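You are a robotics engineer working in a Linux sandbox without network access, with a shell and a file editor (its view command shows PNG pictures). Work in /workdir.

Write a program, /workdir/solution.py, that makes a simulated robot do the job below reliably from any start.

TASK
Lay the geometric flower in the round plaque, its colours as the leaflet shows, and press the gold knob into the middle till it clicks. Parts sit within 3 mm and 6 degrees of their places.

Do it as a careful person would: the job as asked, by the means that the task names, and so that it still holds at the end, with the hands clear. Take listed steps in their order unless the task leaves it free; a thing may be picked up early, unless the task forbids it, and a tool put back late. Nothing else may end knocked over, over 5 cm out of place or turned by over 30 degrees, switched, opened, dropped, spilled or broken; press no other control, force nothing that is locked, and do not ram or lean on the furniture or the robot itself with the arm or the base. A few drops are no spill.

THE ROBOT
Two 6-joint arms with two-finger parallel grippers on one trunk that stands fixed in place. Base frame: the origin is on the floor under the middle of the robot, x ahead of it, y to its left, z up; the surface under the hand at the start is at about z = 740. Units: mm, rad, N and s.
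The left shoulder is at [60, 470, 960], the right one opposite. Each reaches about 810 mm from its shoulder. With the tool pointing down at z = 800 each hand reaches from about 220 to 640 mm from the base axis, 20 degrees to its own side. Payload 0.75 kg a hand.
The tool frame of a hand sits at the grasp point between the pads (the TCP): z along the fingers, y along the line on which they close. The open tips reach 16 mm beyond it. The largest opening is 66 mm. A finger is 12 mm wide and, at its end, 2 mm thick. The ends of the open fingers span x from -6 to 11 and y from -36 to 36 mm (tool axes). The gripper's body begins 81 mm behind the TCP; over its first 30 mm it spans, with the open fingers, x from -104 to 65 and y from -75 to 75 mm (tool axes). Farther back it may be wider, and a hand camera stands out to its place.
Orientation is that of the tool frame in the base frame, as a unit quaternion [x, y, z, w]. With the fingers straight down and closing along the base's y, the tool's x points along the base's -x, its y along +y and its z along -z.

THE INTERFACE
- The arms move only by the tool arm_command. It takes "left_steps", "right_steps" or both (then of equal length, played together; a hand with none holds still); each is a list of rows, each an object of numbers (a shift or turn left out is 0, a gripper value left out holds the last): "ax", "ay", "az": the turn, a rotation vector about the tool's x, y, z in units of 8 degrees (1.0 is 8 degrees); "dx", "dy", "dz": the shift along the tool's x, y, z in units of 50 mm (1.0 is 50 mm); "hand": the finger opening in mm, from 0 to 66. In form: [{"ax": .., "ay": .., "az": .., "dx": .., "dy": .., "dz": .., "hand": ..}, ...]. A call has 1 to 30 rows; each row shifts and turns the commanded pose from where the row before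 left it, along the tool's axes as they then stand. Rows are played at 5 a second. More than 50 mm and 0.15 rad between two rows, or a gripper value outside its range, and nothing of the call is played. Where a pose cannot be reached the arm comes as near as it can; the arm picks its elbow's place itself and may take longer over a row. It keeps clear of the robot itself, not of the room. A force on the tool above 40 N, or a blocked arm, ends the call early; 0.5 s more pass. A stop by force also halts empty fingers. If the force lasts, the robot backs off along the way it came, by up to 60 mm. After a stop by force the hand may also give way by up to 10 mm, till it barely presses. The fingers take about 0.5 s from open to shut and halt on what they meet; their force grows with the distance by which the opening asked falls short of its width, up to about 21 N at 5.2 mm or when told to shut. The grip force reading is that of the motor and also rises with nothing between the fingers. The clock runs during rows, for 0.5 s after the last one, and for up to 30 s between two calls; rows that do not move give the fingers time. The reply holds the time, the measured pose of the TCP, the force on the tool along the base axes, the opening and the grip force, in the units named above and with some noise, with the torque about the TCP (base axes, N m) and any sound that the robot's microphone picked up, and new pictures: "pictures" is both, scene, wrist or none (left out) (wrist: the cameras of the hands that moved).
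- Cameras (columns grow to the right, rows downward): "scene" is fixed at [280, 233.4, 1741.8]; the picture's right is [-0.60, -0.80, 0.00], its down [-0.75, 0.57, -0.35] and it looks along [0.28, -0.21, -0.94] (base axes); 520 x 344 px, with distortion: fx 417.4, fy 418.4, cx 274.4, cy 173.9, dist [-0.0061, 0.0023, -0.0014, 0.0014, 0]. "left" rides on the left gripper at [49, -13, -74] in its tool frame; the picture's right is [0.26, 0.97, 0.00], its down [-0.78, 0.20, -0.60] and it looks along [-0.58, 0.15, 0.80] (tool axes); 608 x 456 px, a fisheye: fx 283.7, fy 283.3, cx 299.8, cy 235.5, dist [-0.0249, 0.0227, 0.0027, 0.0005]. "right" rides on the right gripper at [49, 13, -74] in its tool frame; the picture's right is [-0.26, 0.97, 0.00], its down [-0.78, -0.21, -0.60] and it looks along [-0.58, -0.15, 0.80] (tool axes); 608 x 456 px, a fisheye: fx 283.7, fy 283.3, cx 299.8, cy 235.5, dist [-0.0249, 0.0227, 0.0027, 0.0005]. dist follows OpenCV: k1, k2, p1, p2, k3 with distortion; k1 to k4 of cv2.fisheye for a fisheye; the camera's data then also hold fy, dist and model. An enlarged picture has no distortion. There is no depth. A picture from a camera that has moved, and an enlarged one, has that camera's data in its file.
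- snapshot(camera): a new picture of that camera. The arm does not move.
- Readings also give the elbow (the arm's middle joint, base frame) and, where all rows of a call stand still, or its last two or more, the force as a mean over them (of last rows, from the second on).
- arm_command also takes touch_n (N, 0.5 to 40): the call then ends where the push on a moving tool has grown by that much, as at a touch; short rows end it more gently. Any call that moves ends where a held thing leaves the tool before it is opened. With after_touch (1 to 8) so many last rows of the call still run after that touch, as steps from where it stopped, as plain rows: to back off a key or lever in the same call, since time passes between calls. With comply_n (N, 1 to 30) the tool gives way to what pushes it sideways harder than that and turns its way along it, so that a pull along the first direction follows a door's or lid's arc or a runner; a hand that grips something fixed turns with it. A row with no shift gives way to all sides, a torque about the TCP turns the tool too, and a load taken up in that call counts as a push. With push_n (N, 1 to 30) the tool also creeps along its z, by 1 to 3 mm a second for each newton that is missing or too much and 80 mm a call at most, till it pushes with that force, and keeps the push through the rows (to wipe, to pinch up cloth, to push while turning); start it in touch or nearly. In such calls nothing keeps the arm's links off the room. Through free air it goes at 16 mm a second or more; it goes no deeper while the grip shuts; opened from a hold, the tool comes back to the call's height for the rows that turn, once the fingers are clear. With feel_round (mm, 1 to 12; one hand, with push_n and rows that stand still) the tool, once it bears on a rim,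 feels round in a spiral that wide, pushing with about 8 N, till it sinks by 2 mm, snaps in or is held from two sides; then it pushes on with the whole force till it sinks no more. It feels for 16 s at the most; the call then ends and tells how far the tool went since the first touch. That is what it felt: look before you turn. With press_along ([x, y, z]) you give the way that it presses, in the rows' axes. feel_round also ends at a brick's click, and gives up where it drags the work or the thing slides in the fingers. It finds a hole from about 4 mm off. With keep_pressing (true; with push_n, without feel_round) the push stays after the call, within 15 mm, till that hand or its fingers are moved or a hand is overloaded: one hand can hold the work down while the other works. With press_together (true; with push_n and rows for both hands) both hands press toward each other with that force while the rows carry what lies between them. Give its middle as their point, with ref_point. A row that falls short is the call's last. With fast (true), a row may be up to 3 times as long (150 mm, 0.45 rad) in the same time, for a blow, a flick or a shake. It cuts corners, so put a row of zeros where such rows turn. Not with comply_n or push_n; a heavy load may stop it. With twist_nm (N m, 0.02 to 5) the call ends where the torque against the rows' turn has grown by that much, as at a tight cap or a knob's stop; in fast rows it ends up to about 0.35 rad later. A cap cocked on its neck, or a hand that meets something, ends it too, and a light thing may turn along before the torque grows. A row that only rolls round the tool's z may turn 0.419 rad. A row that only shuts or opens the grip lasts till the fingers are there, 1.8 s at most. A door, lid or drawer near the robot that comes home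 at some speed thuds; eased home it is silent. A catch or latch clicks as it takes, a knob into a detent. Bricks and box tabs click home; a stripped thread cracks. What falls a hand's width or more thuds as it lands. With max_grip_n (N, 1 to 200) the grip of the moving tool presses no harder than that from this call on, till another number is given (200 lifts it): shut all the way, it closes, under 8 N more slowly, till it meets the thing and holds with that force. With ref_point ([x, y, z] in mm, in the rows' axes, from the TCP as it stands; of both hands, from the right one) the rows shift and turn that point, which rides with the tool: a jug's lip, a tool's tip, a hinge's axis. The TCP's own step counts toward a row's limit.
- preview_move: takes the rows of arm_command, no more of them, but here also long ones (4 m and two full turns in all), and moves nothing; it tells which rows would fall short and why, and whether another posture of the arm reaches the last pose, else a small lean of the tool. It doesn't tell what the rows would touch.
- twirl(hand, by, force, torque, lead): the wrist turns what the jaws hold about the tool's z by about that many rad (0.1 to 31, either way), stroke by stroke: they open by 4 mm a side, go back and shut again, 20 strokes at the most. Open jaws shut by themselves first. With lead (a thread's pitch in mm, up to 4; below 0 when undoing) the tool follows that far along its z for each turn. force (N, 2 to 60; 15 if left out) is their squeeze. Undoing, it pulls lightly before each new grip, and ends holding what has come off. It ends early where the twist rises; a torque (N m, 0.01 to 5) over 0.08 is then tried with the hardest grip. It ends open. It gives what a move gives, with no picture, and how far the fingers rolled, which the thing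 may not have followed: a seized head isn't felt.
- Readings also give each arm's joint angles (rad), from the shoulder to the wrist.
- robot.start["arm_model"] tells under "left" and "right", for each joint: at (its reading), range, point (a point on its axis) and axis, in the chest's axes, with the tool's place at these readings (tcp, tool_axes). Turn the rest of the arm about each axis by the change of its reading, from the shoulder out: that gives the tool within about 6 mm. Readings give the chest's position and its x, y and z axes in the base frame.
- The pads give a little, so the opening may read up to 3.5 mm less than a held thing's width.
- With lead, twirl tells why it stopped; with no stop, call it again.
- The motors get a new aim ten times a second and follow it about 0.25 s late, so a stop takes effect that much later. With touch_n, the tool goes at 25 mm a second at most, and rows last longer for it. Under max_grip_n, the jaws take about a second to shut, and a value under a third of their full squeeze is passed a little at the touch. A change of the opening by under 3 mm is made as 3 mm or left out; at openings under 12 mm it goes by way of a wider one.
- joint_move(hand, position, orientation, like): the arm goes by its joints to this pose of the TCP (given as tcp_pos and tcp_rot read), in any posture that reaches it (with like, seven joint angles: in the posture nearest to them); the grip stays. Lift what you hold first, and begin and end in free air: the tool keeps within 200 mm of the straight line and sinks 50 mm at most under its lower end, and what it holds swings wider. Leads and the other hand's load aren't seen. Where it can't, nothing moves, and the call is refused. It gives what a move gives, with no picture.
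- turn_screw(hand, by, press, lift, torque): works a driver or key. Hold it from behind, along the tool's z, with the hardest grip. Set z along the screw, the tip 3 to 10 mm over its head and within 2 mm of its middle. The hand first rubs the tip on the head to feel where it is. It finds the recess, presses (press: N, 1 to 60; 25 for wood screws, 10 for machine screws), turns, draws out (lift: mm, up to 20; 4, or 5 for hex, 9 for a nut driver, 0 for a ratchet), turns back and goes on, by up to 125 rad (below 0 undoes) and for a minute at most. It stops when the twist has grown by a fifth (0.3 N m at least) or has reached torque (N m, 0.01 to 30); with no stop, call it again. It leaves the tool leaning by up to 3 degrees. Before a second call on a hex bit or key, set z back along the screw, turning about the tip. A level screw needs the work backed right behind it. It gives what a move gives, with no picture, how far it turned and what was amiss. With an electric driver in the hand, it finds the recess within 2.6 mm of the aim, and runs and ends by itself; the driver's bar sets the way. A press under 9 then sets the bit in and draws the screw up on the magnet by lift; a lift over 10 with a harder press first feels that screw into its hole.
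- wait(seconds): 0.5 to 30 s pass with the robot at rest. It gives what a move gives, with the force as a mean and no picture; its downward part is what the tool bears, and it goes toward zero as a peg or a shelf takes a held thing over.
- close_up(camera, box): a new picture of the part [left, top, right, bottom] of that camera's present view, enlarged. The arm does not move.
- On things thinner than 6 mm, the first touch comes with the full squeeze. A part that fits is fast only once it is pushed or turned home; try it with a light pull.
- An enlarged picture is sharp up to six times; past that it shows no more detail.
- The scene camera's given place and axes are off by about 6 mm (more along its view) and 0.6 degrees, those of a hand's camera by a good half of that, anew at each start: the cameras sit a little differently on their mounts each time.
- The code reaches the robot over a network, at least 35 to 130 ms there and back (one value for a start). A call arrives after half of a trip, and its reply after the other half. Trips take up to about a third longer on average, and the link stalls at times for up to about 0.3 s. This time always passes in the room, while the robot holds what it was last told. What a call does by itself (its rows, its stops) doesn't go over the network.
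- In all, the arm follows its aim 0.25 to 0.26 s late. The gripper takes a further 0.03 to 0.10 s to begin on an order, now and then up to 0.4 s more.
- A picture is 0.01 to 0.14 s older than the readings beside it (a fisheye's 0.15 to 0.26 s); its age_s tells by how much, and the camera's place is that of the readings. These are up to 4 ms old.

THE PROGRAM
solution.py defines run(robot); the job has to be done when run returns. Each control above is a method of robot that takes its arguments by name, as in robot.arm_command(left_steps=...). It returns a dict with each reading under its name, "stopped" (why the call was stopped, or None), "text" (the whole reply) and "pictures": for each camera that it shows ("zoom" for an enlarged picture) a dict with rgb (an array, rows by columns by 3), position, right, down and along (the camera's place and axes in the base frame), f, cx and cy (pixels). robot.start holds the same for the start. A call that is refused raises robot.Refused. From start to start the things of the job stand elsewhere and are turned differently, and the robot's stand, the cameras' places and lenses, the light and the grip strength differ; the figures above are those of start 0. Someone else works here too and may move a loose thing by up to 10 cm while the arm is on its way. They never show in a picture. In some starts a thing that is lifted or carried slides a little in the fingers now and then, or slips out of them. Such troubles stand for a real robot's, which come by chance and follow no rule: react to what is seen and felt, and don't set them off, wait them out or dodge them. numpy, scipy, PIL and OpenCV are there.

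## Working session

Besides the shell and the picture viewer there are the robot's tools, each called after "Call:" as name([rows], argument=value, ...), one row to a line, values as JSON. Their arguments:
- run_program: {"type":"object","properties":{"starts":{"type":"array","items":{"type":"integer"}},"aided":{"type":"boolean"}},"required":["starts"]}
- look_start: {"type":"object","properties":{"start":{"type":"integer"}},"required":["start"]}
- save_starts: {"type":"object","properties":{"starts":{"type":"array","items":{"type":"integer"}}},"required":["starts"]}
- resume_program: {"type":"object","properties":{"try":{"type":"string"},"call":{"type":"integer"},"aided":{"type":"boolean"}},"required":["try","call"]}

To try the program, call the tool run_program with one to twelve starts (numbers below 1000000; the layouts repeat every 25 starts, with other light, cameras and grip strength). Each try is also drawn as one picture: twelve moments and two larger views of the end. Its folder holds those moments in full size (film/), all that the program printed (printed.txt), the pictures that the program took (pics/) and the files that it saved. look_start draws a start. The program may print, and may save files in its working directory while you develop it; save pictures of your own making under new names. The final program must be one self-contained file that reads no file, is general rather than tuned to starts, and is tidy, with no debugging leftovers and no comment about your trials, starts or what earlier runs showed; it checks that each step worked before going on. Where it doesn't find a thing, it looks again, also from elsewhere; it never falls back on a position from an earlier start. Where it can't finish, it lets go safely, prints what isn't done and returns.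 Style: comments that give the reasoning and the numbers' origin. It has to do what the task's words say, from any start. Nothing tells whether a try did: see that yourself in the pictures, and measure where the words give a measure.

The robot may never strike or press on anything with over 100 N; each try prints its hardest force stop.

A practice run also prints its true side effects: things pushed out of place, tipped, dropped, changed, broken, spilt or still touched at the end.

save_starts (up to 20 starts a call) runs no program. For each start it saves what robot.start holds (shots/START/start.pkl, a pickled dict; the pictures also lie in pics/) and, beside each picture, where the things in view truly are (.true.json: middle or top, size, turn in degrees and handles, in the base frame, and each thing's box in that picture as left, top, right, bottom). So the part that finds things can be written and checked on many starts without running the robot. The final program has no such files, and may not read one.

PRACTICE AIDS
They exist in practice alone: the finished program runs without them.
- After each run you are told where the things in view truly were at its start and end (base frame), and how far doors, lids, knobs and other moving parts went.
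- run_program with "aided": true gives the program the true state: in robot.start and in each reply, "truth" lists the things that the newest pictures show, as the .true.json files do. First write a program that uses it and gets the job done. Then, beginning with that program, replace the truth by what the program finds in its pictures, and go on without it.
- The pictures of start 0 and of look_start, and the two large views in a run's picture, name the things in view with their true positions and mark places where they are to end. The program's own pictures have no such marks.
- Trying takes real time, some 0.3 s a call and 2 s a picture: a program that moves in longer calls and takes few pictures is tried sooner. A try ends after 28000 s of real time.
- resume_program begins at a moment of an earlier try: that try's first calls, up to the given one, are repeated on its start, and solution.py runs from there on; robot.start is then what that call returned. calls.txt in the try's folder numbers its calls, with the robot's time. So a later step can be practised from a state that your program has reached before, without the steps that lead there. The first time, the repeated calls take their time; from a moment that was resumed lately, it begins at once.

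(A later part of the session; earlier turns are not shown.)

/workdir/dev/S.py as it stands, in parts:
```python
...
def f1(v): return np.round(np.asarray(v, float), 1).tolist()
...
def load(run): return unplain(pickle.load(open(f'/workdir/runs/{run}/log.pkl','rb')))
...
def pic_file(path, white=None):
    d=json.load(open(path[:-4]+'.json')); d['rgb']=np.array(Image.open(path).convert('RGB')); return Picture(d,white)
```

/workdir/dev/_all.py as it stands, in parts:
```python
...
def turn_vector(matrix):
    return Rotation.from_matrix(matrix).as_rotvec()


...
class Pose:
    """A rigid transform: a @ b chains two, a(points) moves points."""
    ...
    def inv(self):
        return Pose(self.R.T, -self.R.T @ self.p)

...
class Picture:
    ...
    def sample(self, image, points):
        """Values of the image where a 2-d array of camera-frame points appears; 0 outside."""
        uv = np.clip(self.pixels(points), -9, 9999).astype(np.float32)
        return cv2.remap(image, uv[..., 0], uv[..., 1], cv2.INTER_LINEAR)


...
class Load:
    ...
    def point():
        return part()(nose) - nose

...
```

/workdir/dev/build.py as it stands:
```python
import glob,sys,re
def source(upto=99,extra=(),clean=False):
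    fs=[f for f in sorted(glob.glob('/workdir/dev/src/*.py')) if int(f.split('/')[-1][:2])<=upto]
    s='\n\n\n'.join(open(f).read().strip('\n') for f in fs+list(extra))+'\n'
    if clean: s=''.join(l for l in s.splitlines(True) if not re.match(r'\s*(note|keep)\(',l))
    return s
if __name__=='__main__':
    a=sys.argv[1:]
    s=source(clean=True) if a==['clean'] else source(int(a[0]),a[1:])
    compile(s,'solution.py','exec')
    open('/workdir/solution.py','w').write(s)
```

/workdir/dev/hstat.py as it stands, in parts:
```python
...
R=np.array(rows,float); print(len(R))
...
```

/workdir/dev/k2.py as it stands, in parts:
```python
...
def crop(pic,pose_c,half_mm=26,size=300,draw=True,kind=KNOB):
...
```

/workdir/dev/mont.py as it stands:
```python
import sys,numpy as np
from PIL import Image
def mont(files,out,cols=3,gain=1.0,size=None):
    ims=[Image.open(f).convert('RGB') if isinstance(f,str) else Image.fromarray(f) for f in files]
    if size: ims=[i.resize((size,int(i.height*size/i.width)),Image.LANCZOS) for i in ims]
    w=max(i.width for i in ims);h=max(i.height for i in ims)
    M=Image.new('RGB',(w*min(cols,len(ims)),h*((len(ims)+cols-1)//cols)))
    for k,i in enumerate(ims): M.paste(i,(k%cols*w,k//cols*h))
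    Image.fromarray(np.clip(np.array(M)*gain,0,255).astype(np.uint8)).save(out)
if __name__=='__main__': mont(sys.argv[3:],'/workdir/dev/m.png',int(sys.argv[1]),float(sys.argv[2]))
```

```bash
cd /workdir/dev; grep -E "^[0-9]+ (left|right) dq|pressed|ALIGN|fingers " ../runs/054_start133/notes.txt | awk 'NR>5' | cut -c1-220; python3 - <<'E'
from S import *
L=load('054_start133')
for e in L:
    if e['tag']=='steer' and (104<=e['n']<=116 or 412<=e['n']<=425 or 438<=e['n']<=449 or 517<=e['n']<=526): print(e['n'],e['side'],e['goal'].p,e['read'].p,e['aim'].p,f1(math.degrees(math.pi-e['read'].tilt)),f1(np.degrees(np.linalg.norm(turn_vector(e['read'].R@e['goal'].R.T)))),e['F'],f1(e['stretch']))
E
python3 hstat.py 054 2>/dev/null | tail -14
```

```text
24 left dq [-0.15, 0.05, -0.54, 1.55, -1.07, 2.22] shift [-5.0, 3.0, -7.6] cam [-0.37, -0.01, 0.0] [-1.5, -2.0, 0.3] res [1.5, 2.2, 1.5, 1.5, 2.0, 1.9]
26 left dq [-0.18, 0.16, -0.65, 1.56, -1.08, 2.2] shift [-5.1, 3.4, -7.1] cam [-0.39, 0.0, 0.0] [-1.4, -2.0, 0.4] res [1.6, 2.3, 1.5, 1.4, 1.9, 1.8, 0.7]
30 pressed [1.4, -0.6, 3.3] [2.6, 3.9, 0.1] [-5.4, 5.4, 9.3]
32 left dq [-0.25, 0.15, -0.71, 1.56, -1.0, 2.13] shift [-4.7, 3.8, -3.8] cam [-0.39, 0.01, 0.0] [-1.3, -2.1, 4.2] res [1.5, 2.4, 1.5, 1.5, 1.8, 1.8, 0.7]
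38 right dq [1.23, -0.41, -0.18, -1.32, -2.82, 3.49] shift [-4.6, 0.5, -2.7] cam [0.08, -0.1, 0.0] [0.8, 0.7, 0.6] res [0.1]
40 right dq [1.31, -0.29, -0.37, -1.37, -2.64, 3.59] shift [-3.2, 1.3, -2.6] cam [0.02, -0.19, 0.0] [2.6, 0.2, 0.5] res [0.5, 0.5]
42 right dq [1.36, -0.79, 0.13, -1.5, -2.72, 3.7] shift [-2.1, 1.7, -4.1] cam [-0.12, -0.15, 0.0] [2.0, 0.2, 0.7] res [0.7, 0.4, 0.7]
44 right dq [0.92, -0.85, 1.32, -1.5, -3.83, 3.27] shift [-3.5, 5.8, -2.0] cam [-0.12, -0.15, 0.0] [2.1, -0.2, -2.8] res [1.1, 1.0, 0.7, 1.0]
46 right dq [0.79, -0.75, 1.05, -1.58, -3.72, 3.15] shift [-5.0, 6.3, -1.9] cam [-0.18, -0.08, 0.0] [2.0, -0.0, -2.6] res [1.1, 1.4, 0.9, 1.0, 1.1]
48 right dq [0.88, -0.55, 0.54, -1.59, -3.39, 3.25] shift [-5.2, 5.1, -4.7] cam [-0.18, -0.07, 0.0] [1.9, -0.0, -4.8] res [1.8, 1.4, 0.8, 1.0, 0.9, 2.0]
50 right dq [0.91, -0.46, 0.43, -1.59, -3.35, 3.3] shift [-5.2, 4.7, -4.2] cam [-0.17, -0.07, 0.0] [2.0, -0.0, -4.6] res [1.9, 1.5, 0.6, 1.1, 0.9, 2.0, 0.7]
54 pressed [1.1, 0.1, 0.0] [2.4, 1.7, 8.2] [-4.4, -3.8, 7.5]
56 right dq [0.91, -0.47, 0.42, -1.59, -3.33, 3.29] shift [-5.3, 4.8, -3.6] cam [-0.17, -0.07, 0.0] [2.0, -0.0, -3.9] res [1.9, 1.5, 0.6, 1.3, 0.9, 2.0, 0.6]
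59 ALIGN [-5.0, 4.3, 0.0]
73 fingers [-2.0, 0.3, -5.2] [3.0, 1.9, 0.6] 19.9
77 fingers [-1.4, -2.3, -6.1] [2.7, 1.1, 9.5] 1.7
426 TROUBLE a blue petal did not come between the fingers 
451 TROUBLE a blue petal did not come between the fingers 
852 fingers [1.4, -0.6, -9.6] [3.0, -3.5, 10.0] 0.1
856 fingers [0.2, -2.3, -12.2] [1.1, -1.7, 0.8] 0.6
105 left [528.69 270.25 817.88] [512.1 273.2 799.8] [549.39 287.51 825.73] 3.7 2.7 [-5.1  2.3  1.3] 518.1
107 left [512.15 273.08 817.99] [500.1 267.5 804.5] [535.41 281.93 841.07] 5.3 2.2 [ 4.6 -2.3 -1.3] 509.3
108 left [527.57 271.26 817.37] [514.3 264.7 803.3] [552.46 280.65 843.1 ] 1.5 2.9 [ 0.6 -0.5 -2.4] 504.9
109 left [527.52 271.47 792.06] [514.6 264.8 779.2] [550.21 280.57 803.48] 1.5 2.3 [ 0.  -0.3  0.5] 502.6
111 left [528.04 271.72 783.61] [512.3 266.  768.8] [550.38 280.04 795.11] 1.4 2.6 [-0.9 -0.1  0.3] 502.3
112 left [528.02 271.83 769.67] [512.6 263.7 763. ] [550.3  279.57 781.  ] 1.3 2.5 [-4.6  2.4 12.2] 501.8
113 left [528.02 271.83 769.67] [513.8 263.4 763. ] [549.64 279.98 778.3 ] 1.5 2.6 [-7.4  3.3 17.7] 501.8
114 left [528.02 271.83 769.67] [513.9 263.5 763.1] [551.83 279.75 784.45] 1.4 2.4 [-4.   1.7  9. ] 501.8
115 left [528.02 271.83 769.67] [514.  263.6 763.2] [554.05 279.23 790.96] 1.5 2.3 [-3.2  0.5  1.7] 501.8
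414 right [ 474.48 -421.26  818.24] [ 464.6 -410.4  809.7] [ 485.3  -442.15  822.54] 5.3 3.0 [-3.9 -1.3  2.1] 432.9
416 right [ 464.62 -410.32  818.56] [ 458.  -398.6  811.9] [ 479.58 -428.72  833.37] 6.4 2.2 [ 1.5  0.  -1.1] 431.1
417 right [ 471.71 -423.13  817.12] [ 464.7 -408.9  813.6] [ 482.96 -439.49  829.59] 15.4 2.1 [ 1.2  0.7 -0.8] 427.0
418 right [ 471.73 -423.65  792.76] [ 462.4 -410.8  783.2] [ 480.05 -442.69  794.26] 15.9 2.7 [-0.4  1.1  2. ] 424.7
420 right [ 470.94 -424.89  785.51] [ 464.2 -412.3  779.9] [ 483.66 -442.86  798.15] 14.6 2.3 [ 3.   0.7 -1.5] 421.7
421 right [ 470.96 -425.2   771.53] [ 464.7 -413.4  765.5] [ 482.44 -443.88  775.93] 14.7 2.1 [0.3 0.7 1.6] 421.2
422 right [ 470.96 -425.2   771.53] [ 463.8 -411.8  765.2] [ 487.43 -442.28  786.41] 14.7 2.3 [ 3.3  0.6 -2.2] 421.2
423 right [ 470.96 -425.2   771.53] [ 463.6 -411.3  765.4] [ 487.47 -442.19  786.25] 14.7 2.3 [ 0.1  0.8 -1.3] 421.2
424 right [ 470.96 -425.2   771.53] [ 464.1 -411.8  765.7] [ 487.55 -442.13  786.03] 14.7 2.3 [ 0.4 -0.4 -2.2] 421.2
439 right [ 588.42 -235.11  816.99] [ 571.9 -221.7  796.2] [ 604.72 -260.91  821.62] 3.6 2.8 [-7.9 -3.5  0.3] 585.7
441 right [ 571.94 -221.63  817.4 ] [ 554.5 -204.   800. ] [ 592.58 -240.96  842.63] 5.8 3.2 [-0.1  0.3 -3. ] 583.4
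442 right [ 594.5  -238.43  817.99] [ 579.3 -220.4  800.2] [ 613.08 -261.21  826.3 ] 21.1 2.9 [-7.5 -1.4  0.6] 579.9
443 right [ 594.48 -238.31  796.29] [ 576.8 -219.2  779.3] [ 611.53 -260.23  803.17] 21.7 3.3 [-2.1 -0.4  1.8] 578.6
445 right [ 592.4  -236.66  789.24] [ 578.4 -216.2  778.2] [ 616.9  -256.97  817.95] 21.6 2.5 [-1.2  0.6 -1.2] 577.7
446 right [ 592.38 -236.6   775.25] [ 571.9 -208.9  762.4] [ 610.38 -258.15  782.15] 21.9 3.5 [-4.5  0.9  4.8] 577.5
447 right [ 592.38 -236.6   775.25] [ 576.9 -215.   764. ] [ 617.7  -258.87  801.67] 21.6 3.0 [-0.2  0.6 -1.7] 577.5
448 right [ 592.38 -236.6   775.25] [ 576.  -215.4  761.9] [ 615.48 -259.05  798.36] 21.5 2.6 [ 5.1  2.2 -1.4] 577.5
449 right [ 592.38 -236.6   775.25] [ 576.  -215.5  762.4] [ 614.99 -256.39  799.48] 21.5 2.9 [ 5.2  1.2 -1.2] 577.5
518 right [ 357.6  -377.47  818.82] [ 348.6 -368.9  815.8] [ 368.29 -391.73  822.89] 4.7 2.5 [0.3 0.2 1.3] 328.5
520 right [ 355.52 -379.93  818.84] [ 346.1 -370.1  814.4] [ 368.18 -392.76  827.31] 5.0 2.8 [ 2.  1. -2.] 325.8
521 right [ 355.53 -380.4   785.98] [ 345.8 -371.4  782.4] [ 366.04 -393.44  788.28] 4.8 2.5 [ 0.8 -0.1  1.3] 321.5
523 right [ 355.47 -380.27  778.3 ] [ 346.1 -371.2  773.5] [ 370.39 -392.23  781.81] 5.6 2.6 [-2.4 -0.7  1.1] 322.8
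525 right [ 350.1 -369.9  772.3] [ 362.1 -381.8  774.7] [ 365.5  -381.08  775.9 ] 3.7 3.1 [-1.1 -0.2  0.8] 322.3
  10..11 n=12 tries=1.08 put=0.00 trouble=0.00 level=-6.3 corner=7.8
  11..12 n=10 tries=1.00 put=0.00 trouble=0.00 level=-6.5 corner=7.4
  12..14 n=5 tries=1.00 put=0.00 trouble=0.00 level=-6.2 corner=9.1
  14..30 n=2 tries=1.50 put=0.50 trouble=0.00 level=-5.9 corner=12.6
pitch
  -1..0.05 n=64 tries=1.02 put=0.00 trouble=0.00 level=-6.3 corner=7.6
  0.05..0.15 n=35 tries=1.11 put=0.03 trouble=0.00 level=-6.1 corner=7.1
  0.15..0.25 n=20 tries=1.10 put=0.05 trouble=0.00 level=-5.8 corner=6.1
  0.25..0.35 n=28 tries=1.18 put=0.04 trouble=0.00 level=-6.0 corner=6.6
  0.35..0.45 n=7 tries=1.29 put=0.14 trouble=0.00 level=-5.4 corner=7.0
  0.45..0.6 n=9 tries=1.44 put=0.22 trouble=0.00 level=-5.3 corner=5.0
  0.6..1 n=1 tries=3.00 put=1.00 trouble=0.00 level=-1.1 corner=0.0
bias
  -1..1 n=164 tries=1.12 put=0.04 trouble=0.00 level=-6.0 corner=6.9
```

```bash
cd /workdir/runs; grep -H "out of reach" */notes.txt | grep TEXT | cut -c1-260 | tail -40; sed -n '88,92p' 054_start133/calls.txt | cut -c1-400; grep -h "STOPPED" */notes.txt | sed 's/^[0-9]* //; s/[0-9]\+/N/g' | sort | uniq -c
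```

```text
017_start13/notes.txt:392 TEXT ['left hand out of reach, approached as far as the arm can: row 2 (row 2: joint 2 at its end (1 is at the shoulder); short by 4.0 mm and 0.087 rad)']
019_start10/notes.txt:348 TEXT ["right hand out of reach, approached as far as the arm can: row 2 (row 2: the arm can't take that pose from this posture; short by 8.0 mm and 0.0 rad)"] ['stopped', 'text', 'time_s', 'chest position', 'chest axes', 'pictures']
019_start10/notes.txt:351 TEXT ["right hand out of reach, approached as far as the arm can: row 1 (row 1: the arm can't take that pose from this posture; short by 5.0 mm and 0.0 rad)"] ['stopped', 'text', 'time_s', 'chest position', 'chest axes', 'pictures']
019_start10/notes.txt:354 TEXT ["right hand out of reach, approached as far as the arm can: row 1 (row 1: the arm can't take that pose from this posture; short by 13.0 mm and 0.0 rad)"] ['stopped', 'text', 'time_s', 'chest position', 'chest axes', 'pictures']
019_start4/notes.txt:551 TEXT ["right hand out of reach, approached as far as the arm can: row 8 (row 8: the arm can't take that pose from this posture; short by 7.0 mm and 0.017 rad)"] ['stopped', 'text', 'time_s', 'chest position', 'chest axes', 'pictures']
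020_start10/notes.txt:515 TEXT ['left hand out of reach, approached as far as the arm can: row 2 (row 2: joint 2 at its end (1 is at the shoulder); short by 4.0 mm and 0.0 rad)'] ['stopped', 'text', 'time_s', 'chest position', 'chest axes', 'pictures']
034_start64/notes.txt:108 TEXT ['right hand out of reach, approached as far as the arm can: row 4 (row 4: joint 6 at its end (1 is at the shoulder); short by 8.0 mm and 0.017 rad)'] ['stopped', 'text', 'time_s', 'chest position', 'chest axes', 'pictures']
034_start64/notes.txt:109 TEXT ['right hand out of reach, approached as far as the arm can: row 2 (row 2: joint 6 at its end (1 is at the shoulder); short by 10.0 mm and 0.017 rad)'] ['stopped', 'text', 'time_s', 'chest position', 'chest axes', 'pictures']
035_start64/notes.txt:114 TEXT ["right hand out of reach, approached as far as the arm can: row 6 (row 6: the arm can't take that pose from this posture; short by 1.0 mm and 0.087 rad)"] ['stopped', 'text', 'time_s', 'chest position', 'chest axes', 'pictures']
035_start93/notes.txt:115 TEXT ["right hand out of reach, approached as far as the arm can: row 6 (row 6: the arm can't take that pose from this posture; short by 2.0 mm and 0.07 rad)"] ['stopped', 'text', 'time_s', 'chest position', 'chest axes', 'pictures']
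054_start133/notes.txt:89 TEXT ["left hand out of reach, approached as far as the arm can: row 1 (row 1: the arm would meet the robot's body; short by 3.0 mm and 0.0 rad)"] ['stopped', 'text', 'time_s', 'chest position', 'chest axes', 'pictures']
88 143.1 s arm_command
89 143.9 s arm_command
90 145.3 s arm_command
91 147.3 s arm_command
92 148.7 s arm_command
      9 STOPPED stopped in row N (left hand): the force on the tool passed its limit at N N (the readings are from after the stop); the commanded pose is now the measured one
      7 STOPPED stopped in row N (left hand): the held thing left the tool; the commanded pose is now the measured one
      3 STOPPED stopped in row N (right hand): the force on the tool passed its limit at N N (the readings are from after the stop); the commanded pose is now the measured one
      8 STOPPED stopped in row N (right hand): the held thing left the tool; the commanded pose is now the measured one
```

```bash
cd /workdir; cat > solution.py <<'E'
import numpy as np
def run(robot):
    Z={'dx':0}
    def show(tag,r): print(tag,r['time_s'],r['left_tcp_pos'],r['right_tcp_pos'],r['stopped'],[l for l in r['text'].split('\n') if 'reach' in l or 'command' in l]); return r
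    r0=show('still',robot.arm_command(left_steps=[Z,Z,Z]))
    show('down',robot.arm_command(left_steps=[{'dz':0.5}]*2+[Z]*3))
    show('up',robot.arm_command(left_steps=[{'dz':-0.5}]*2+[Z]*3))
    # forward beyond the reach, the right hand moves along
    show('out',robot.arm_command(left_steps=[{'dx':-0.8}]*14+[Z]*3,right_steps=[{'dx':-0.1}]*14+[Z]*3))
    show('still',robot.arm_command(left_steps=[Z,Z,Z]))
    show('back1',robot.arm_command(left_steps=[{'dx':0.4}]+[Z]*4))
    show('back1',robot.arm_command(left_steps=[{'dx':0.4}]+[Z]*4))
    show('back5',robot.arm_command(left_steps=[{'dx':0.8}]*5+[Z]*4))
    # out of reach for a row, and back within the same call
    show('out and back',robot.arm_command(left_steps=[{'dx':-0.8}]*8+[{'dx':0.8}]*8+[Z]*4))
    r=show('still',robot.arm_command(left_steps=[Z,Z,Z]))
    for k in range(3):
        r=show('joint',robot.joint_move(hand='left',position=r['left_tcp_pos'],orientation=r['left_tcp_rot']))
        r=show('still',robot.arm_command(left_steps=[Z,Z,Z]))
    show('joint home',robot.joint_move(hand='left',position=r0['left_tcp_pos'],orientation=r0['left_tcp_rot']))
    show('still',robot.arm_command(left_steps=[Z,Z,Z]))
    show('down',robot.arm_command(left_steps=[{'dz':0.5}]*2+[Z]*3))
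    show('up',robot.arm_command(left_steps=[{'dz':-0.5}]*2+[Z]*3))
E
```

```text
(no output)
```

Call:
run_program(starts=[0], aided=true)

```text
start 0: the program ran to its end; ended at 28 s after 20 calls; force stops 0; side effects: none; picture: runs/055_start0/film.png
truly, at the start (base frame, mm): round plaque middle [558.0, -5.0, 751.0], turned -90.0 degrees; yellow petal middle [479.0, 334.0, 754.0], turned 2.0 degrees; teal petal middle [474.0, 270.0, 754.0], turned -10.0 degrees; yellow petal middle [625.0, 314.0, 754.0], turned -158.0 degrees; teal petal middle [468.0, 206.0, 754.0], turned -2.0 degrees; yellow petal middle [653.0, 242.0, 754.0], turned 95.0 degrees; teal petal middle [641.0, 158.0, 754.0], turned -172.0 degrees; blue petal middle [475.0, -181.0, 754.0], turned -151.0 degrees; green petal middle [520.0, -277.0, 754.0], turned -88.0 degrees; blue petal middle [589.0, -201.0, 754.0], turned -8.0 degrees; green petal middle [493.0, -360.0, 754.0], turned -129.0 degrees; blue petal middle [621.0, -378.0, 752.0], turned 101.0 degrees; green petal middle [663.0, -243.0, 754.0], turned -127.0 degrees; gold knob middle [579.0, 258.0, 756.0], turned 131.0 degrees; slim petal board middle [543.0, 264.0, 743.0], turned -95.0 degrees
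truly, at the end (base frame, mm): round plaque middle [558.0, -5.0, 751.0], turned -90.0 degrees; yellow petal middle [479.0, 334.0, 754.0], turned 2.0 degrees; teal petal middle [474.0, 270.0, 754.0], turned -10.0 degrees; yellow petal middle [625.0, 314.0, 754.0], turned -158.0 degrees; teal petal middle [468.0, 206.0, 754.0], turned -2.0 degrees; yellow petal middle [653.0, 242.0, 754.0], turned 95.0 degrees; teal petal middle [641.0, 158.0, 754.0], turned -172.0 degrees; blue petal middle [475.0, -181.0, 754.0], turned -151.0 degrees; green petal middle [520.0, -277.0, 754.0], turned -88.0 degrees; blue petal middle [589.0, -201.0, 754.0], turned -8.0 degrees; green petal middle [493.0, -360.0, 754.0], turned -129.0 degrees; blue petal middle [621.0, -378.0, 752.0], turned 101.0 degrees; green petal middle [663.0, -243.0, 754.0], turned -127.0 degrees; gold knob middle [579.0, 258.0, 756.0], turned 131.0 degrees; slim petal board middle [543.0, 264.0, 743.0], turned -95.0 degrees
still 1.2 [332.9, 114.4, 1007.8] [261.3, -123.3, 1077.6] None []
down 2.7 [333.8, 114.8, 963.3] [261.3, -123.3, 1077.7] None []
up 4.3 [333.2, 115.7, 999.2] [261.3, -123.3, 1077.7] None []
out 5.9 [481.3, 115.9, 1003.8] [278.5, -123.2, 1077.6] None ['left hand out of reach, approached as far as the arm can: row 4 (row 4: the arm is stretched; short by 11.0 mm and 0.0 rad)']
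still 7.1 [481.3, 116.1, 1002.3] [278.6, -123.1, 1077.7] None []
back1 8.7 [463.1, 114.4, 992.8] [278.8, -123.1, 1077.9] None []
back1 10.2 [442.2, 115.1, 992.5] [278.9, -123.1, 1078.0] None []
back5 12.6 [242.5, 114.5, 1002.4] [278.9, -122.8, 1078.0] None []
out and back 14.8 [480.5, 116.2, 998.0] [279.0, -122.7, 1078.1] None ['left hand out of reach, approached as far as the arm can: row 7 (row 7: the arm is stretched; short by 39.0 mm and 0.0 rad)']
still 15.9 [480.9, 115.9, 998.3] [279.1, -122.7, 1078.1] None []
joint 16.8 [480.8, 116.0, 991.9] [279.1, -122.7, 1078.2] None []
still 18.0 [480.8, 116.2, 990.2] [279.2, -122.7, 1078.2] None []
joint 18.7 [479.6, 116.6, 981.3] [279.2, -122.6, 1078.2] None []
still 19.9 [479.5, 117.1, 979.7] [279.2, -122.6, 1078.2] None []
joint 20.8 [479.6, 116.9, 973.0] [279.3, -122.6, 1078.2] None []
still 21.9 [479.6, 116.9, 972.8] [279.3, -122.6, 1078.2] None []
joint home 23.8 [334.7, 112.9, 995.3] [279.4, -122.6, 1078.2] None []
still 25.0 [333.6, 114.3, 993.2] [279.4, -122.6, 1078.2] None []
down 26.5 [330.1, 115.9, 951.2] [279.4, -122.6, 1078.2] None []
up 28.1 [330.4, 116.0, 989.3] [279.8, -122.7, 1078.4] None []
```

```bash
cd /workdir; grep -E "^(3[1-9][0-9]) " runs/054_start115/notes.txt | grep -v fits | cut -c1-160 | head -40; echo; grep -E "^(5[5-9][0-9]|6[0-5][0-9]) " runs/054_start121/notes.txt | grep -v "fits\|plaque" | cut -c1-160 | head -60
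cat > solution.py <<'E'
import numpy as np
def run(robot):
    Z={'dx':0}
    def show(tag,r): print(tag,r['time_s'],r['right_width'],r['right_grip_force'],r['right_tcp_pos'],r['right_tcp_rot'],r['stopped'],[(t['centre']) for t in r.get('truth',[]) if 'blue' in t['name']])
    show('still',robot.arm_command(right_steps=[Z],pictures='wrist'))
    for w in (44,38,34,30,24):
        show('close',robot.arm_command(right_steps=[{'dx':0,'hand':w},Z],pictures='wrist'))
E
```

```text
310 dip   [3.6, 0.4, -4.7] [-0.1, -6.1, 0.2] [-4.3, -3.8, 1.4]
311 ahead [0.2, 0.4, -4.9] [-0.1, -5.9, 0.1] [5.3, 1.0, -1.7]
312 half  [-0.3, 0.3, -6.9] [-0.3, 0.4, -5.1] [-0.0, -2.8, 0.2] [-2.7, -6.7, 3.6]
313 level [-0.2, 0.4, -6.6] [-0.1, 0.0, 0.1] [-1.9, -2.8, 5.6]
318 plaque 0 334 [0.0, -0.5, -0.1] [0.0, 0.0, 0.0]
318 askew False
318 seated blue petal [-0.6, 0.3, -1.0] -0.7 0.86 aside 0.8
318 DRAW [361.2, -9.3, 762.0] 54.0 goal [360.5, -10.0, 762.0] 54.8
320 find blue petal [662.1, -219.3, 741.6] [-5.0, 12.2, -12.2] 0.95
320 find blue petal [662.1, -219.3, 741.6] [-5.0, 12.2, -12.2] 0.95
320 find blue petal [662.1, -219.3, 741.6] [-5.0, 12.2, -12.2] 0.95
320 find blue petal [662.1, -219.3, 741.6] [-5.0, 12.2, -12.2] 0.95
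320 PLAN blue petal pocket 8 direct True lengthwise False [3.14, -0.56] cost 2.5 opening 51.9
324 find blue petal [659.9, -218.4, 742.3] [-2.4, 11.4, -11.8] 0.97
324 find blue petal [659.9, -218.4, 742.4] [-2.4, 11.4, -11.8] 0.97
324 find blue petal [659.9, -218.4, 742.3] [-2.4, 11.4, -11.8] 0.97
324 find blue petal [659.9, -218.4, 742.4] [-2.4, 11.4, -11.8] 0.97
326 pick err [-2.4, -1.4, -5.7]
327 pick err [0.2, 0.1, -0.5]
329 width 0.0
329 TROUBLE a blue petal did not come between the fingers 
334 scene plaque 600 [361.2, -9.4, 762.4] [0.0, -0.1, 54.0]
338 seated yellow petal [-1.8, -2.3, -7.2] -1.3 0.95 aside 0.7
338 seated teal petal [-3.6, 1.1, -9.2] 0.8 0.94 aside 0.7
338 seated yellow petal [-0.6, 5.2, -10.6] 0.5 0.98 aside 0.5
338 seated teal petal [-0.3, -0.1, -0.3] -1.1 0.97 aside 0.5
338 seated yellow petal [3.4, -0.5, -6.4] 1.2 0.94 aside 0.6
338 seated teal petal [0.5, -2.3, -4.8] 0.9 1.0 aside 0.5
338 seated blue petal [3.8, 1.4, 9.7] 0.4 1.0 aside 0.3
338 seated blue petal [2.6, -2.6, -6.8] 0.1 0.96 aside 0.8
338 UNSURE set()
338 DRAW [361.3, -9.6, 762.0] 54.0 goal [360.5, -10.0, 762.0] 54.8
341 find blue petal [666.0, -211.4, 741.4] [-4.4, 11.2, -15.9] 0.97
341 find blue petal [666.0, -211.4, 741.4] [-4.4, 11.2, -15.9] 0.97
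341 find blue petal [666.0, -211.4, 741.4] [-4.4, 11.2, -15.9] 0.97
341 find blue petal [666.0, -211.4, 741.4] [-4.4, 11.2, -15.9] 0.97
341 PLAN blue petal pocket 8 direct True lengthwise False [3.14, -0.56] cost 3.1 opening 53.7
345 find blue petal [663.8, -210.9, 741.6] [-2.4, 10.6, -15.5] 0.98
345 find blue petal [663.8, -210.9, 741.6] [-2.4, 10.6, -15.5] 0.98
345 find blue petal [664.0, -211.0, 744.2] [2.5, 7.2, -15.6] 0.86

556 seated yellow petal [-1.9, -1.3, 12.9] -0.7 0.92 aside 0.4
556 seated teal petal [-3.2, 0.6, 19.6] 0.2 0.99 aside 0.2
556 seated yellow petal [0.2, 9.6, 77.0] 1.4 0.48 aside 6.3
556 seated teal petal [0.4, 1.4, 12.6] -0.3 0.85 aside 0.5
556 seated yellow petal [1.7, -1.1, 33.2] 0.5 0.92 aside 0.1
556 seated teal petal [-0.1, -1.2, 8.1] 0.3 1.0 aside 0.4
556 seated blue petal [-3.1, -0.3, 15.5] -0.0 0.98 aside 0.1
556 seated green petal [-1.1, 0.2, -0.5] 0.7 1.0 aside 1.2
556 seated blue petal [-0.5, 1.1, 4.8] 0.6 0.96 aside 0.7
556 seated green petal [0.2, 0.7, 21.3] -0.3 1.0 aside 0.1
556 seated blue petal [-0.7, -1.5, 17.2] -0.3 0.95 aside 0.3
556 seated green petal [-1.9, -1.4, 14.4] 0.2 0.99 aside 0.1
556 seated gold knob [-5.1, -4.9, 55.0] -0.0 0.88 aside 1.2
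556 UNSURE {2}
559 askew False
559 seated yellow petal [2.4, 0.4, -0.2] 1.8 0.22 aside 2.5
560 DRAW [363.5, -19.6, 762.0] 29.4 goal [363.1, -20.0, 762.0] 30.1
563 find yellow petal [311.6, 8.9, 759.0] [0.0, -0.0, 167.2] 0.56
563 find yellow petal [311.2, 9.2, 759.4] [0.0, -0.0, 166.3] 0.54
563 find yellow petal [311.6, 8.9, 759.0] [0.0, -0.0, 167.2] 0.56
563 find yellow petal [311.7, 8.9, 758.9] [0.0, -0.0, 167.4] 0.56
563 PLAN yellow petal pocket 2 direct True lengthwise False [0.0, 0.0] cost 0.5 opening 34.0
566 find yellow petal [305.9, 11.4, 756.8] [2.0, -20.1, 150.9] 0.78
566 find yellow petal [305.9, 11.4, 756.8] [2.0, -20.2, 150.9] 0.78
566 find yellow petal [305.9, 11.4, 756.8] [2.0, -20.1, 150.9] 0.78
566 find yellow petal [305.9, 11.4, 756.8] [2.0, -20.2, 150.9] 0.78
566 TROUBLE a yellow petal has been turned 
577 seated yellow petal [-2.0, -1.3, 13.5] -0.7 0.91 aside 0.4
577 seated teal petal [-3.1, 0.6, 19.3] 0.1 0.98 aside 0.2
577 seated teal petal [0.4, 1.4, 12.9] -0.6 0.9 aside 0.5
577 seated yellow petal [1.7, -1.1, 33.1] 0.4 0.92 aside 0.1
577 seated teal petal [-0.1, -1.2, 8.2] 0.2 0.98 aside 0.4
577 seated blue petal [-3.1, -0.3, 15.5] 0.0 0.99 aside 0.1
577 seated green petal [-1.0, 0.1, -1.1] 0.7 1.0 aside 1.2
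577 seated blue petal [-0.5, 1.1, 4.4] 0.6 0.99 aside 0.7
577 seated green petal [0.2, 0.6, 21.4] -0.3 1.0 aside 0.1
577 seated blue petal [-0.7, -1.5, 17.0] -0.3 0.94 aside 0.3
577 seated green petal [-1.9, -1.4, 14.5] 0.1 0.99 aside 0.1
577 seated gold knob [-5.2, -4.9, 55.8] -0.0 0.88 aside 1.2
577 UNSURE set()
577 DRAW [364.6, -20.4, 762.0] 29.4 goal [363.1, -20.0, 762.0] 30.1
580 find yellow petal [311.9, 8.6, 758.7] [0.0, -0.0, 167.2] 0.6
580 find yellow petal [312.0, 8.6, 758.6] [-0.0, -0.0, 167.4] 0.6
580 find yellow petal [311.9, 8.6, 758.8] [0.0, -0.0, 167.2] 0.59
580 find yellow petal [312.0, 8.6, 758.6] [-0.0, -0.0, 167.4] 0.6
580 PLAN yellow petal pocket 2 direct True lengthwise False [0.0, 0.0] cost 0.5 opening 34.0
583 find yellow petal [305.9, 11.3, 757.1] [1.9, -20.6, 151.2] 0.77
583 find yellow petal [305.9, 11.3, 757.1] [1.9, -20.6, 151.2] 0.78
583 find yellow petal [305.9, 11.3, 757.1] [1.9, -20.6, 151.2] 0.77
583 find yellow petal [305.9, 11.3, 757.1] [1.9, -20.6, 151.2] 0.78
583 TROUBLE a yellow petal has been turned 
594 seated yellow petal [-2.0, -1.3, 13.4] -0.7 0.95 aside 0.5
594 seated teal petal [-3.0, 0.6, 18.7] 0.1 0.97 aside 0.2
594 seated teal petal [0.4, 1.3, 11.9] -0.4 0.89 aside 0.5
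594 seated yellow petal [1.7, -1.1, 33.5] 0.5 0.92 aside 0.1
594 seated teal petal [-0.1, -1.1, 8.0] 0.2 0.97 aside 0.4
594 seated blue petal [-3.1, -0.3, 15.2] 0.0 0.98 aside 0.1
594 seated green petal [-1.0, 0.1, -1.0] 0.6 0.99 aside 1.2
594 seated blue petal [-0.5, 1.1, 4.7] 0.6 1.0 aside 0.7
594 seated green petal [0.2, 0.6, 21.6] -0.3 1.0 aside 0.1
```

Call:
resume_program(try="054_start115", call=347, aided=true)

```text
start 115: the program ran to its end; ended at 593 s after 6 calls; force stops 0; side effects: petal is still touched; picture: runs/056_start115/film.png
truly, at the start (base frame, mm): round plaque middle [540.0, 0.0, 751.0], turned 175.0 degrees; yellow petal middle [478.0, 319.0, 754.0], turned 7.0 degrees; teal petal middle [478.0, 255.0, 754.0], turned -5.0 degrees; yellow petal middle [579.0, 303.0, 754.0], turned -41.0 degrees; teal petal middle [478.0, 191.0, 754.0], turned 3.0 degrees; yellow petal middle [564.0, 191.0, 754.0], turned -2.0 degrees; teal petal middle [639.0, 320.0, 754.0], turned 80.0 degrees; blue petal middle [512.0, -197.0, 754.0], turned 120.0 degrees; green petal middle [497.0, -267.0, 754.0], turned 175.0 degrees; blue petal middle [587.0, -371.0, 754.0], turned -141.0 degrees; green petal middle [461.0, -361.0, 754.0], turned -150.0 degrees; blue petal middle [660.0, -221.0, 754.0], turned -11.0 degrees; green petal middle [583.0, -268.0, 754.0], turned 4.0 degrees; gold knob middle [632.0, 201.0, 756.0], turned 34.0 degrees; slim petal board middle [548.0, 255.0, 743.0], turned -90.0 degrees; wide petal board middle [542.0, -267.0, 743.0], turned -90.0 degrees
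truly, at the end (base frame, mm): round plaque middle [365.0, -11.0, 751.0], turned 174.0 degrees; yellow petal middle [387.0, -58.0, 765.0], turned -66.0 degrees; teal petal middle [416.0, -17.0, 765.0], turned 175.0 degrees; yellow petal middle [396.0, 32.0, 765.0], turned 53.0 degrees; teal petal middle [335.0, -52.0, 765.0], turned -126.0 degrees; yellow petal middle [313.0, -5.0, 765.0], turned -6.0 degrees; teal petal middle [344.0, 37.0, 765.0], turned -66.0 degrees; blue petal middle [435.0, -63.0, 765.0], turned -36.0 degrees; green petal middle [497.0, -267.0, 754.0], turned 175.0 degrees; blue petal middle [374.0, 75.0, 765.0], turned 84.0 degrees; green petal middle [461.0, -361.0, 754.0], turned -150.0 degrees; blue petal middle [666.0, -211.0, 754.0], turned -13.0 degrees; green petal middle [583.0, -268.0, 754.0], turned 4.0 degrees; gold knob middle [632.0, 201.0, 756.0], turned 33.0 degrees; wide petal board middle [542.0, -267.0, 743.0], turned -90.0 degrees; flower leaflet middle [820.0, -45.0, 873.0], turned -89.0 degrees
still 587.2 53.9 0.1 [663.2, -219.7, 772.3] [0.98, -0.079, 0.17, -0.069] None [[435.0, -63.0, 765.0], [374.0, 75.0, 765.0], [664.0, -213.0, 753.0]]
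close 588.2 44.0 0.1 [663.4, -221.0, 771.0] [0.98, -0.08, 0.171, -0.066] None [[435.0, -63.0, 765.0], [374.0, 75.0, 765.0], [664.0, -213.0, 753.0]]
close 589.2 37.8 0.1 [663.4, -221.1, 770.8] [0.98, -0.08, 0.172, -0.066] None [[435.0, -63.0, 765.0], [374.0, 75.0, 765.0], [664.0, -214.0, 753.0]]
close 590.8 35.3 0.0 [664.1, -221.5, 771.6] [0.979, -0.08, 0.172, -0.066] stopped in row 2 (right hand): the held thing left the tool; the commanded pose is now the measured one [[435.0, -63.0, 765.0], [374.0, 75.0, 765.0], [665.0, -213.0, 754.0]]
close 592.0 30.4 0.9 [664.2, -221.5, 772.1] [0.98, -0.081, 0.172, -0.067] None [[435.0, -63.0, 765.0], [374.0, 75.0, 765.0], [665.0, -212.0, 754.0]]
close 593.2 24.8 0.7 [665.1, -222.3, 772.8] [0.979, -0.083, 0.174, -0.066] None [[435.0, -63.0, 765.0], [374.0, 75.0, 765.0], [666.0, -211.0, 754.0]]
```

```bash
cd /workdir; ls runs/056_start115/pics | tail -14; python3 - <<'E'
import glob
from PIL import Image
fs=sorted(glob.glob('/workdir/runs/056_start115/pics/*right.png'))[-6:]
im=Image.new('RGB',(3*480,2*440))
for k,f in enumerate(fs): im.paste(Image.open(f).crop((180,110,420,330)).resize((480,440),Image.LANCZOS),(480*(k%3),440*(k//3)))
im.point(lambda v:min(255,int(255*(v/255)**0.7))).save('/workdir/dev/m.png')
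E
```

```text
396_right.json
396_right.png
397_right.json
397_right.png
398_right.json
398_right.png
399_right.json
399_right.png
400_right.json
400_right.png
401_right.json
401_right.png
```

View /workdir/dev/m.png

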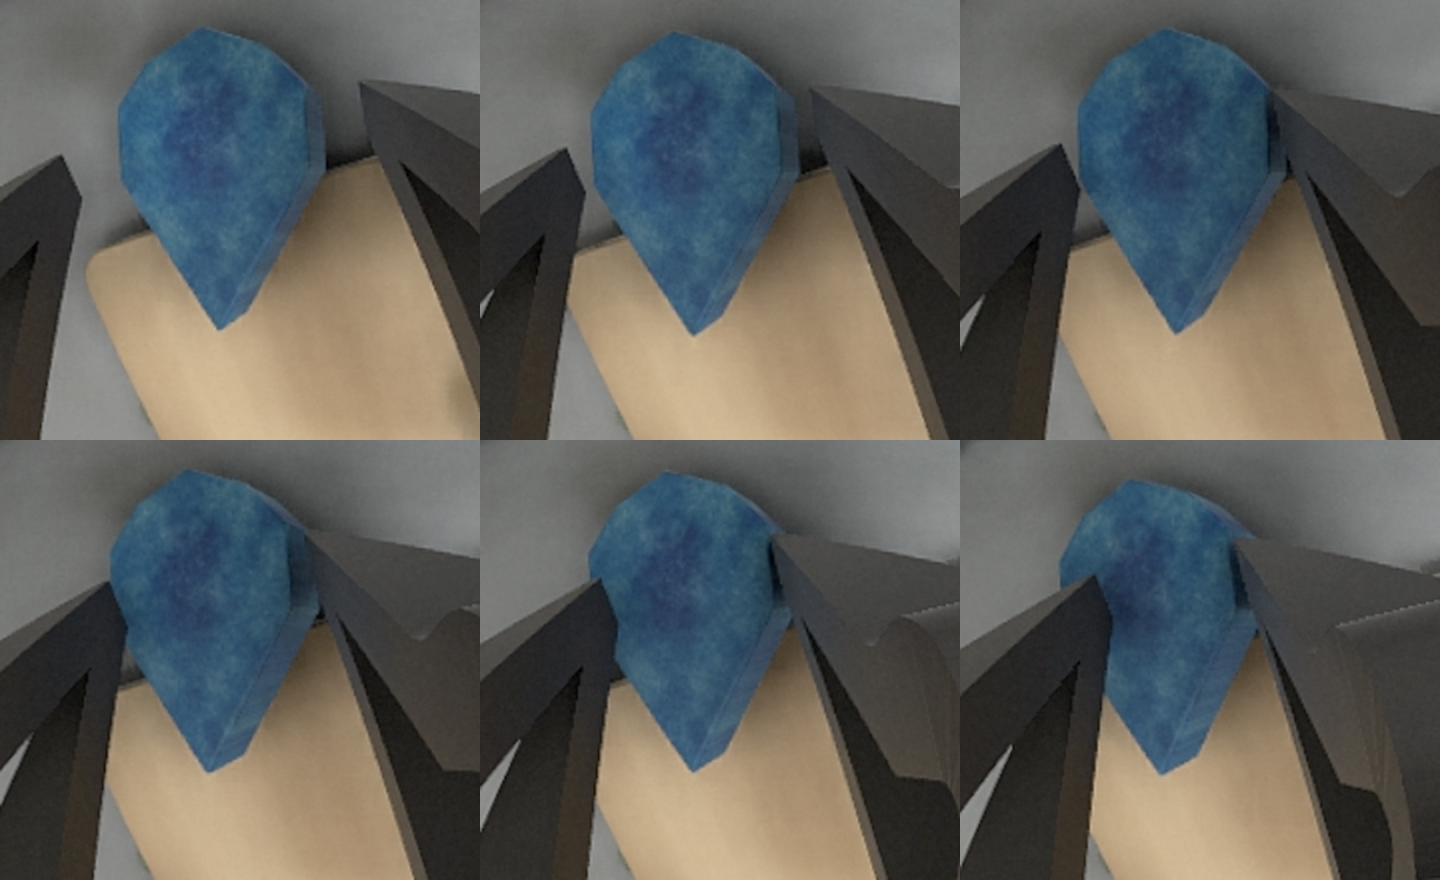

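```bash
cd /workdir/dev; python3 - <<'E'
from S import *
pic=pic_file('/workdir/runs/056_start115/pics/396_right.png')
tool=Pose(Rotation.from_quat([0.98, -0.079, 0.17, -0.069]).as_matrix(),[663.2, -219.7, 772.3])
M=tool.inv()@pic.pose; print(M.p)
ims=[]
for side in (-1,1):
    # redraw on the pad's plane: columns = tool x, rows = tool z
    x,z=np.meshgrid(np.arange(-30,30,0.1),np.arange(-25,30,0.1))
    pts=M.inv()(np.stack([x,np.full_like(x,side*53.9/2),z],-1))
    im=pic.sample(pic.rgb,pts); im=(255*(im/255)**0.6).astype(np.uint8).copy()
    for v in (-6,0,11): cv2.line(im,(int((v+30)*10),0),(int((v+30)*10),550),(255,0,0),1)
    for v in (0,16): cv2.line(im,(0,int((v+25)*10)),(600,int((v+25)*10)),(0,255,0),1)
    ims.append(im)
Image.fromarray(np.hstack(ims)).save('m.png')
E
```

```text
[ 48.08  13.16 -74.34]
```

View /workdir/dev/m.png

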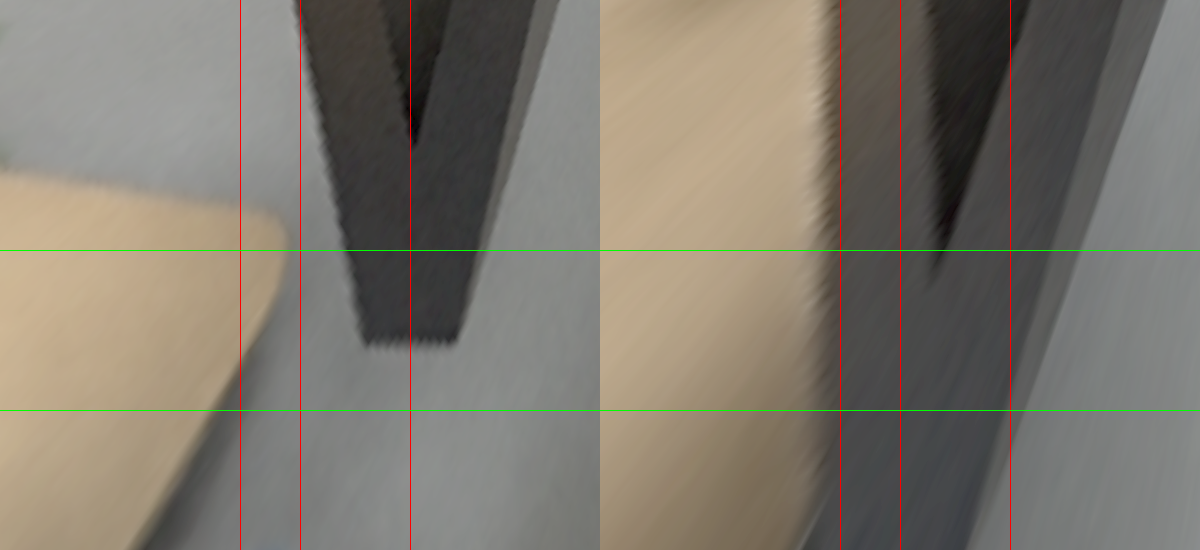

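```bash
cd /workdir/dev; grep -E "^[0-9]+ (left|right) dq" ../runs/054_start115/notes.txt | awk '$2!=p{if(l)print l} {p=$2;l=$0} END{print l}' | cut -c1-200; cat > fing.py <<'E'
from S import *
import re,ast
def cams(run):
    out={}
    for l in open(f'/workdir/runs/{run}/notes.txt'):
        m=re.match(r'\d+ (left|right) dq',l)
        if m: v=[ast.literal_eval(x) for x in re.findall(r'\[.*?\]',l)]; out[m[1]]=(np.radians(v[2]),np.array(v[3]))
    return out
rows=[]
for run in sys.argv[1:]:
    L=load(run); ims=[]
    st=[e for e in L if e['tag']=='steer']
    for arm in ('left','right'):
        e=[e for e in L if e['tag']=='find' and [s for s in st if s['n']<=e['n']][-1]['side']==arm][0]
        pic=e['pic']; M=pic.tool.inv()@pic.pose
        for side in (-1,1):
            x,z=np.meshgrid(np.arange(-20,25,0.2),np.arange(-20,30,0.2))
            pts=M.inv()(np.stack([x,np.full_like(x,side*33),z],-1))
            im=pic.sample(pic.rgb,pts); im=(255*(im/255)**0.6).astype(np.uint8).copy()
            for v in (-6,0,11): cv2.line(im,(int((v+20)*5),0),(int((v+20)*5),550),(255,0,0),1)
            for v in (0,16): cv2.line(im,(0,int((v+20)*5)),(600,int((v+20)*5)),(0,255,0),1)
            ims.append(im)
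        print(run,arm,M.p)
    rows.append(np.hstack(ims))
Image.fromarray(np.vstack([np.hstack(rows[k:k+2]) for k in range(0,len(rows),2)])).save('m.png')
E
python3 fing.py 054_start115 054_start116 054_start121 054_start122 054_start123 054_start127 054_start133 054_start135
```

```text
34 left dq [-0.69, -0.49, 0.72, 3.26, 2.95, -2.98] shift [15.5, -5.7, -1.2] cam [0.02, 0.34, -0.0] [-2.5, -0.6, 1.9] res [0.8, 0.4, 0.8, 1.0, 1.0, 1.0, 0.6]
56 right dq [0.56, -0.43, 0.79, -1.49, -1.66, 1.14] shift [3.8, 2.2, -7.3] cam [0.22, 0.15, -0.0] [-6.4, 3.3, -4.8] res [1.2, 0.5, 0.8, 1.2, 0.8, 0.5, 0.6]
054_start115 left [ 46.49 -13.57 -72.33]
054_start115 right [ 42.49  16.32 -79.1 ]
054_start116 left [ 47.85 -15.37 -70.16]
054_start116 right [ 46.07  11.97 -71.19]
054_start121 left [ 55.61 -13.29 -71.81]
054_start121 right [ 47.35   9.45 -72.53]
054_start122 left [ 46.9  -15.   -73.49]
054_start122 right [ 47.22   9.21 -73.16]
054_start123 left [ 46.   -13.24 -71.46]
054_start123 right [ 55.12  14.81 -73.84]
054_start127 left [ 51.15 -12.58 -70.95]
054_start127 right [ 49.81  12.87 -78.88]
054_start133 left [ 47.4  -14.64 -70.39]
054_start133 right [ 50.57  13.37 -78.24]
054_start135 left [ 51.23 -18.26 -79.96]
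054_start135 right [ 49.57  14.02 -68.53]
```

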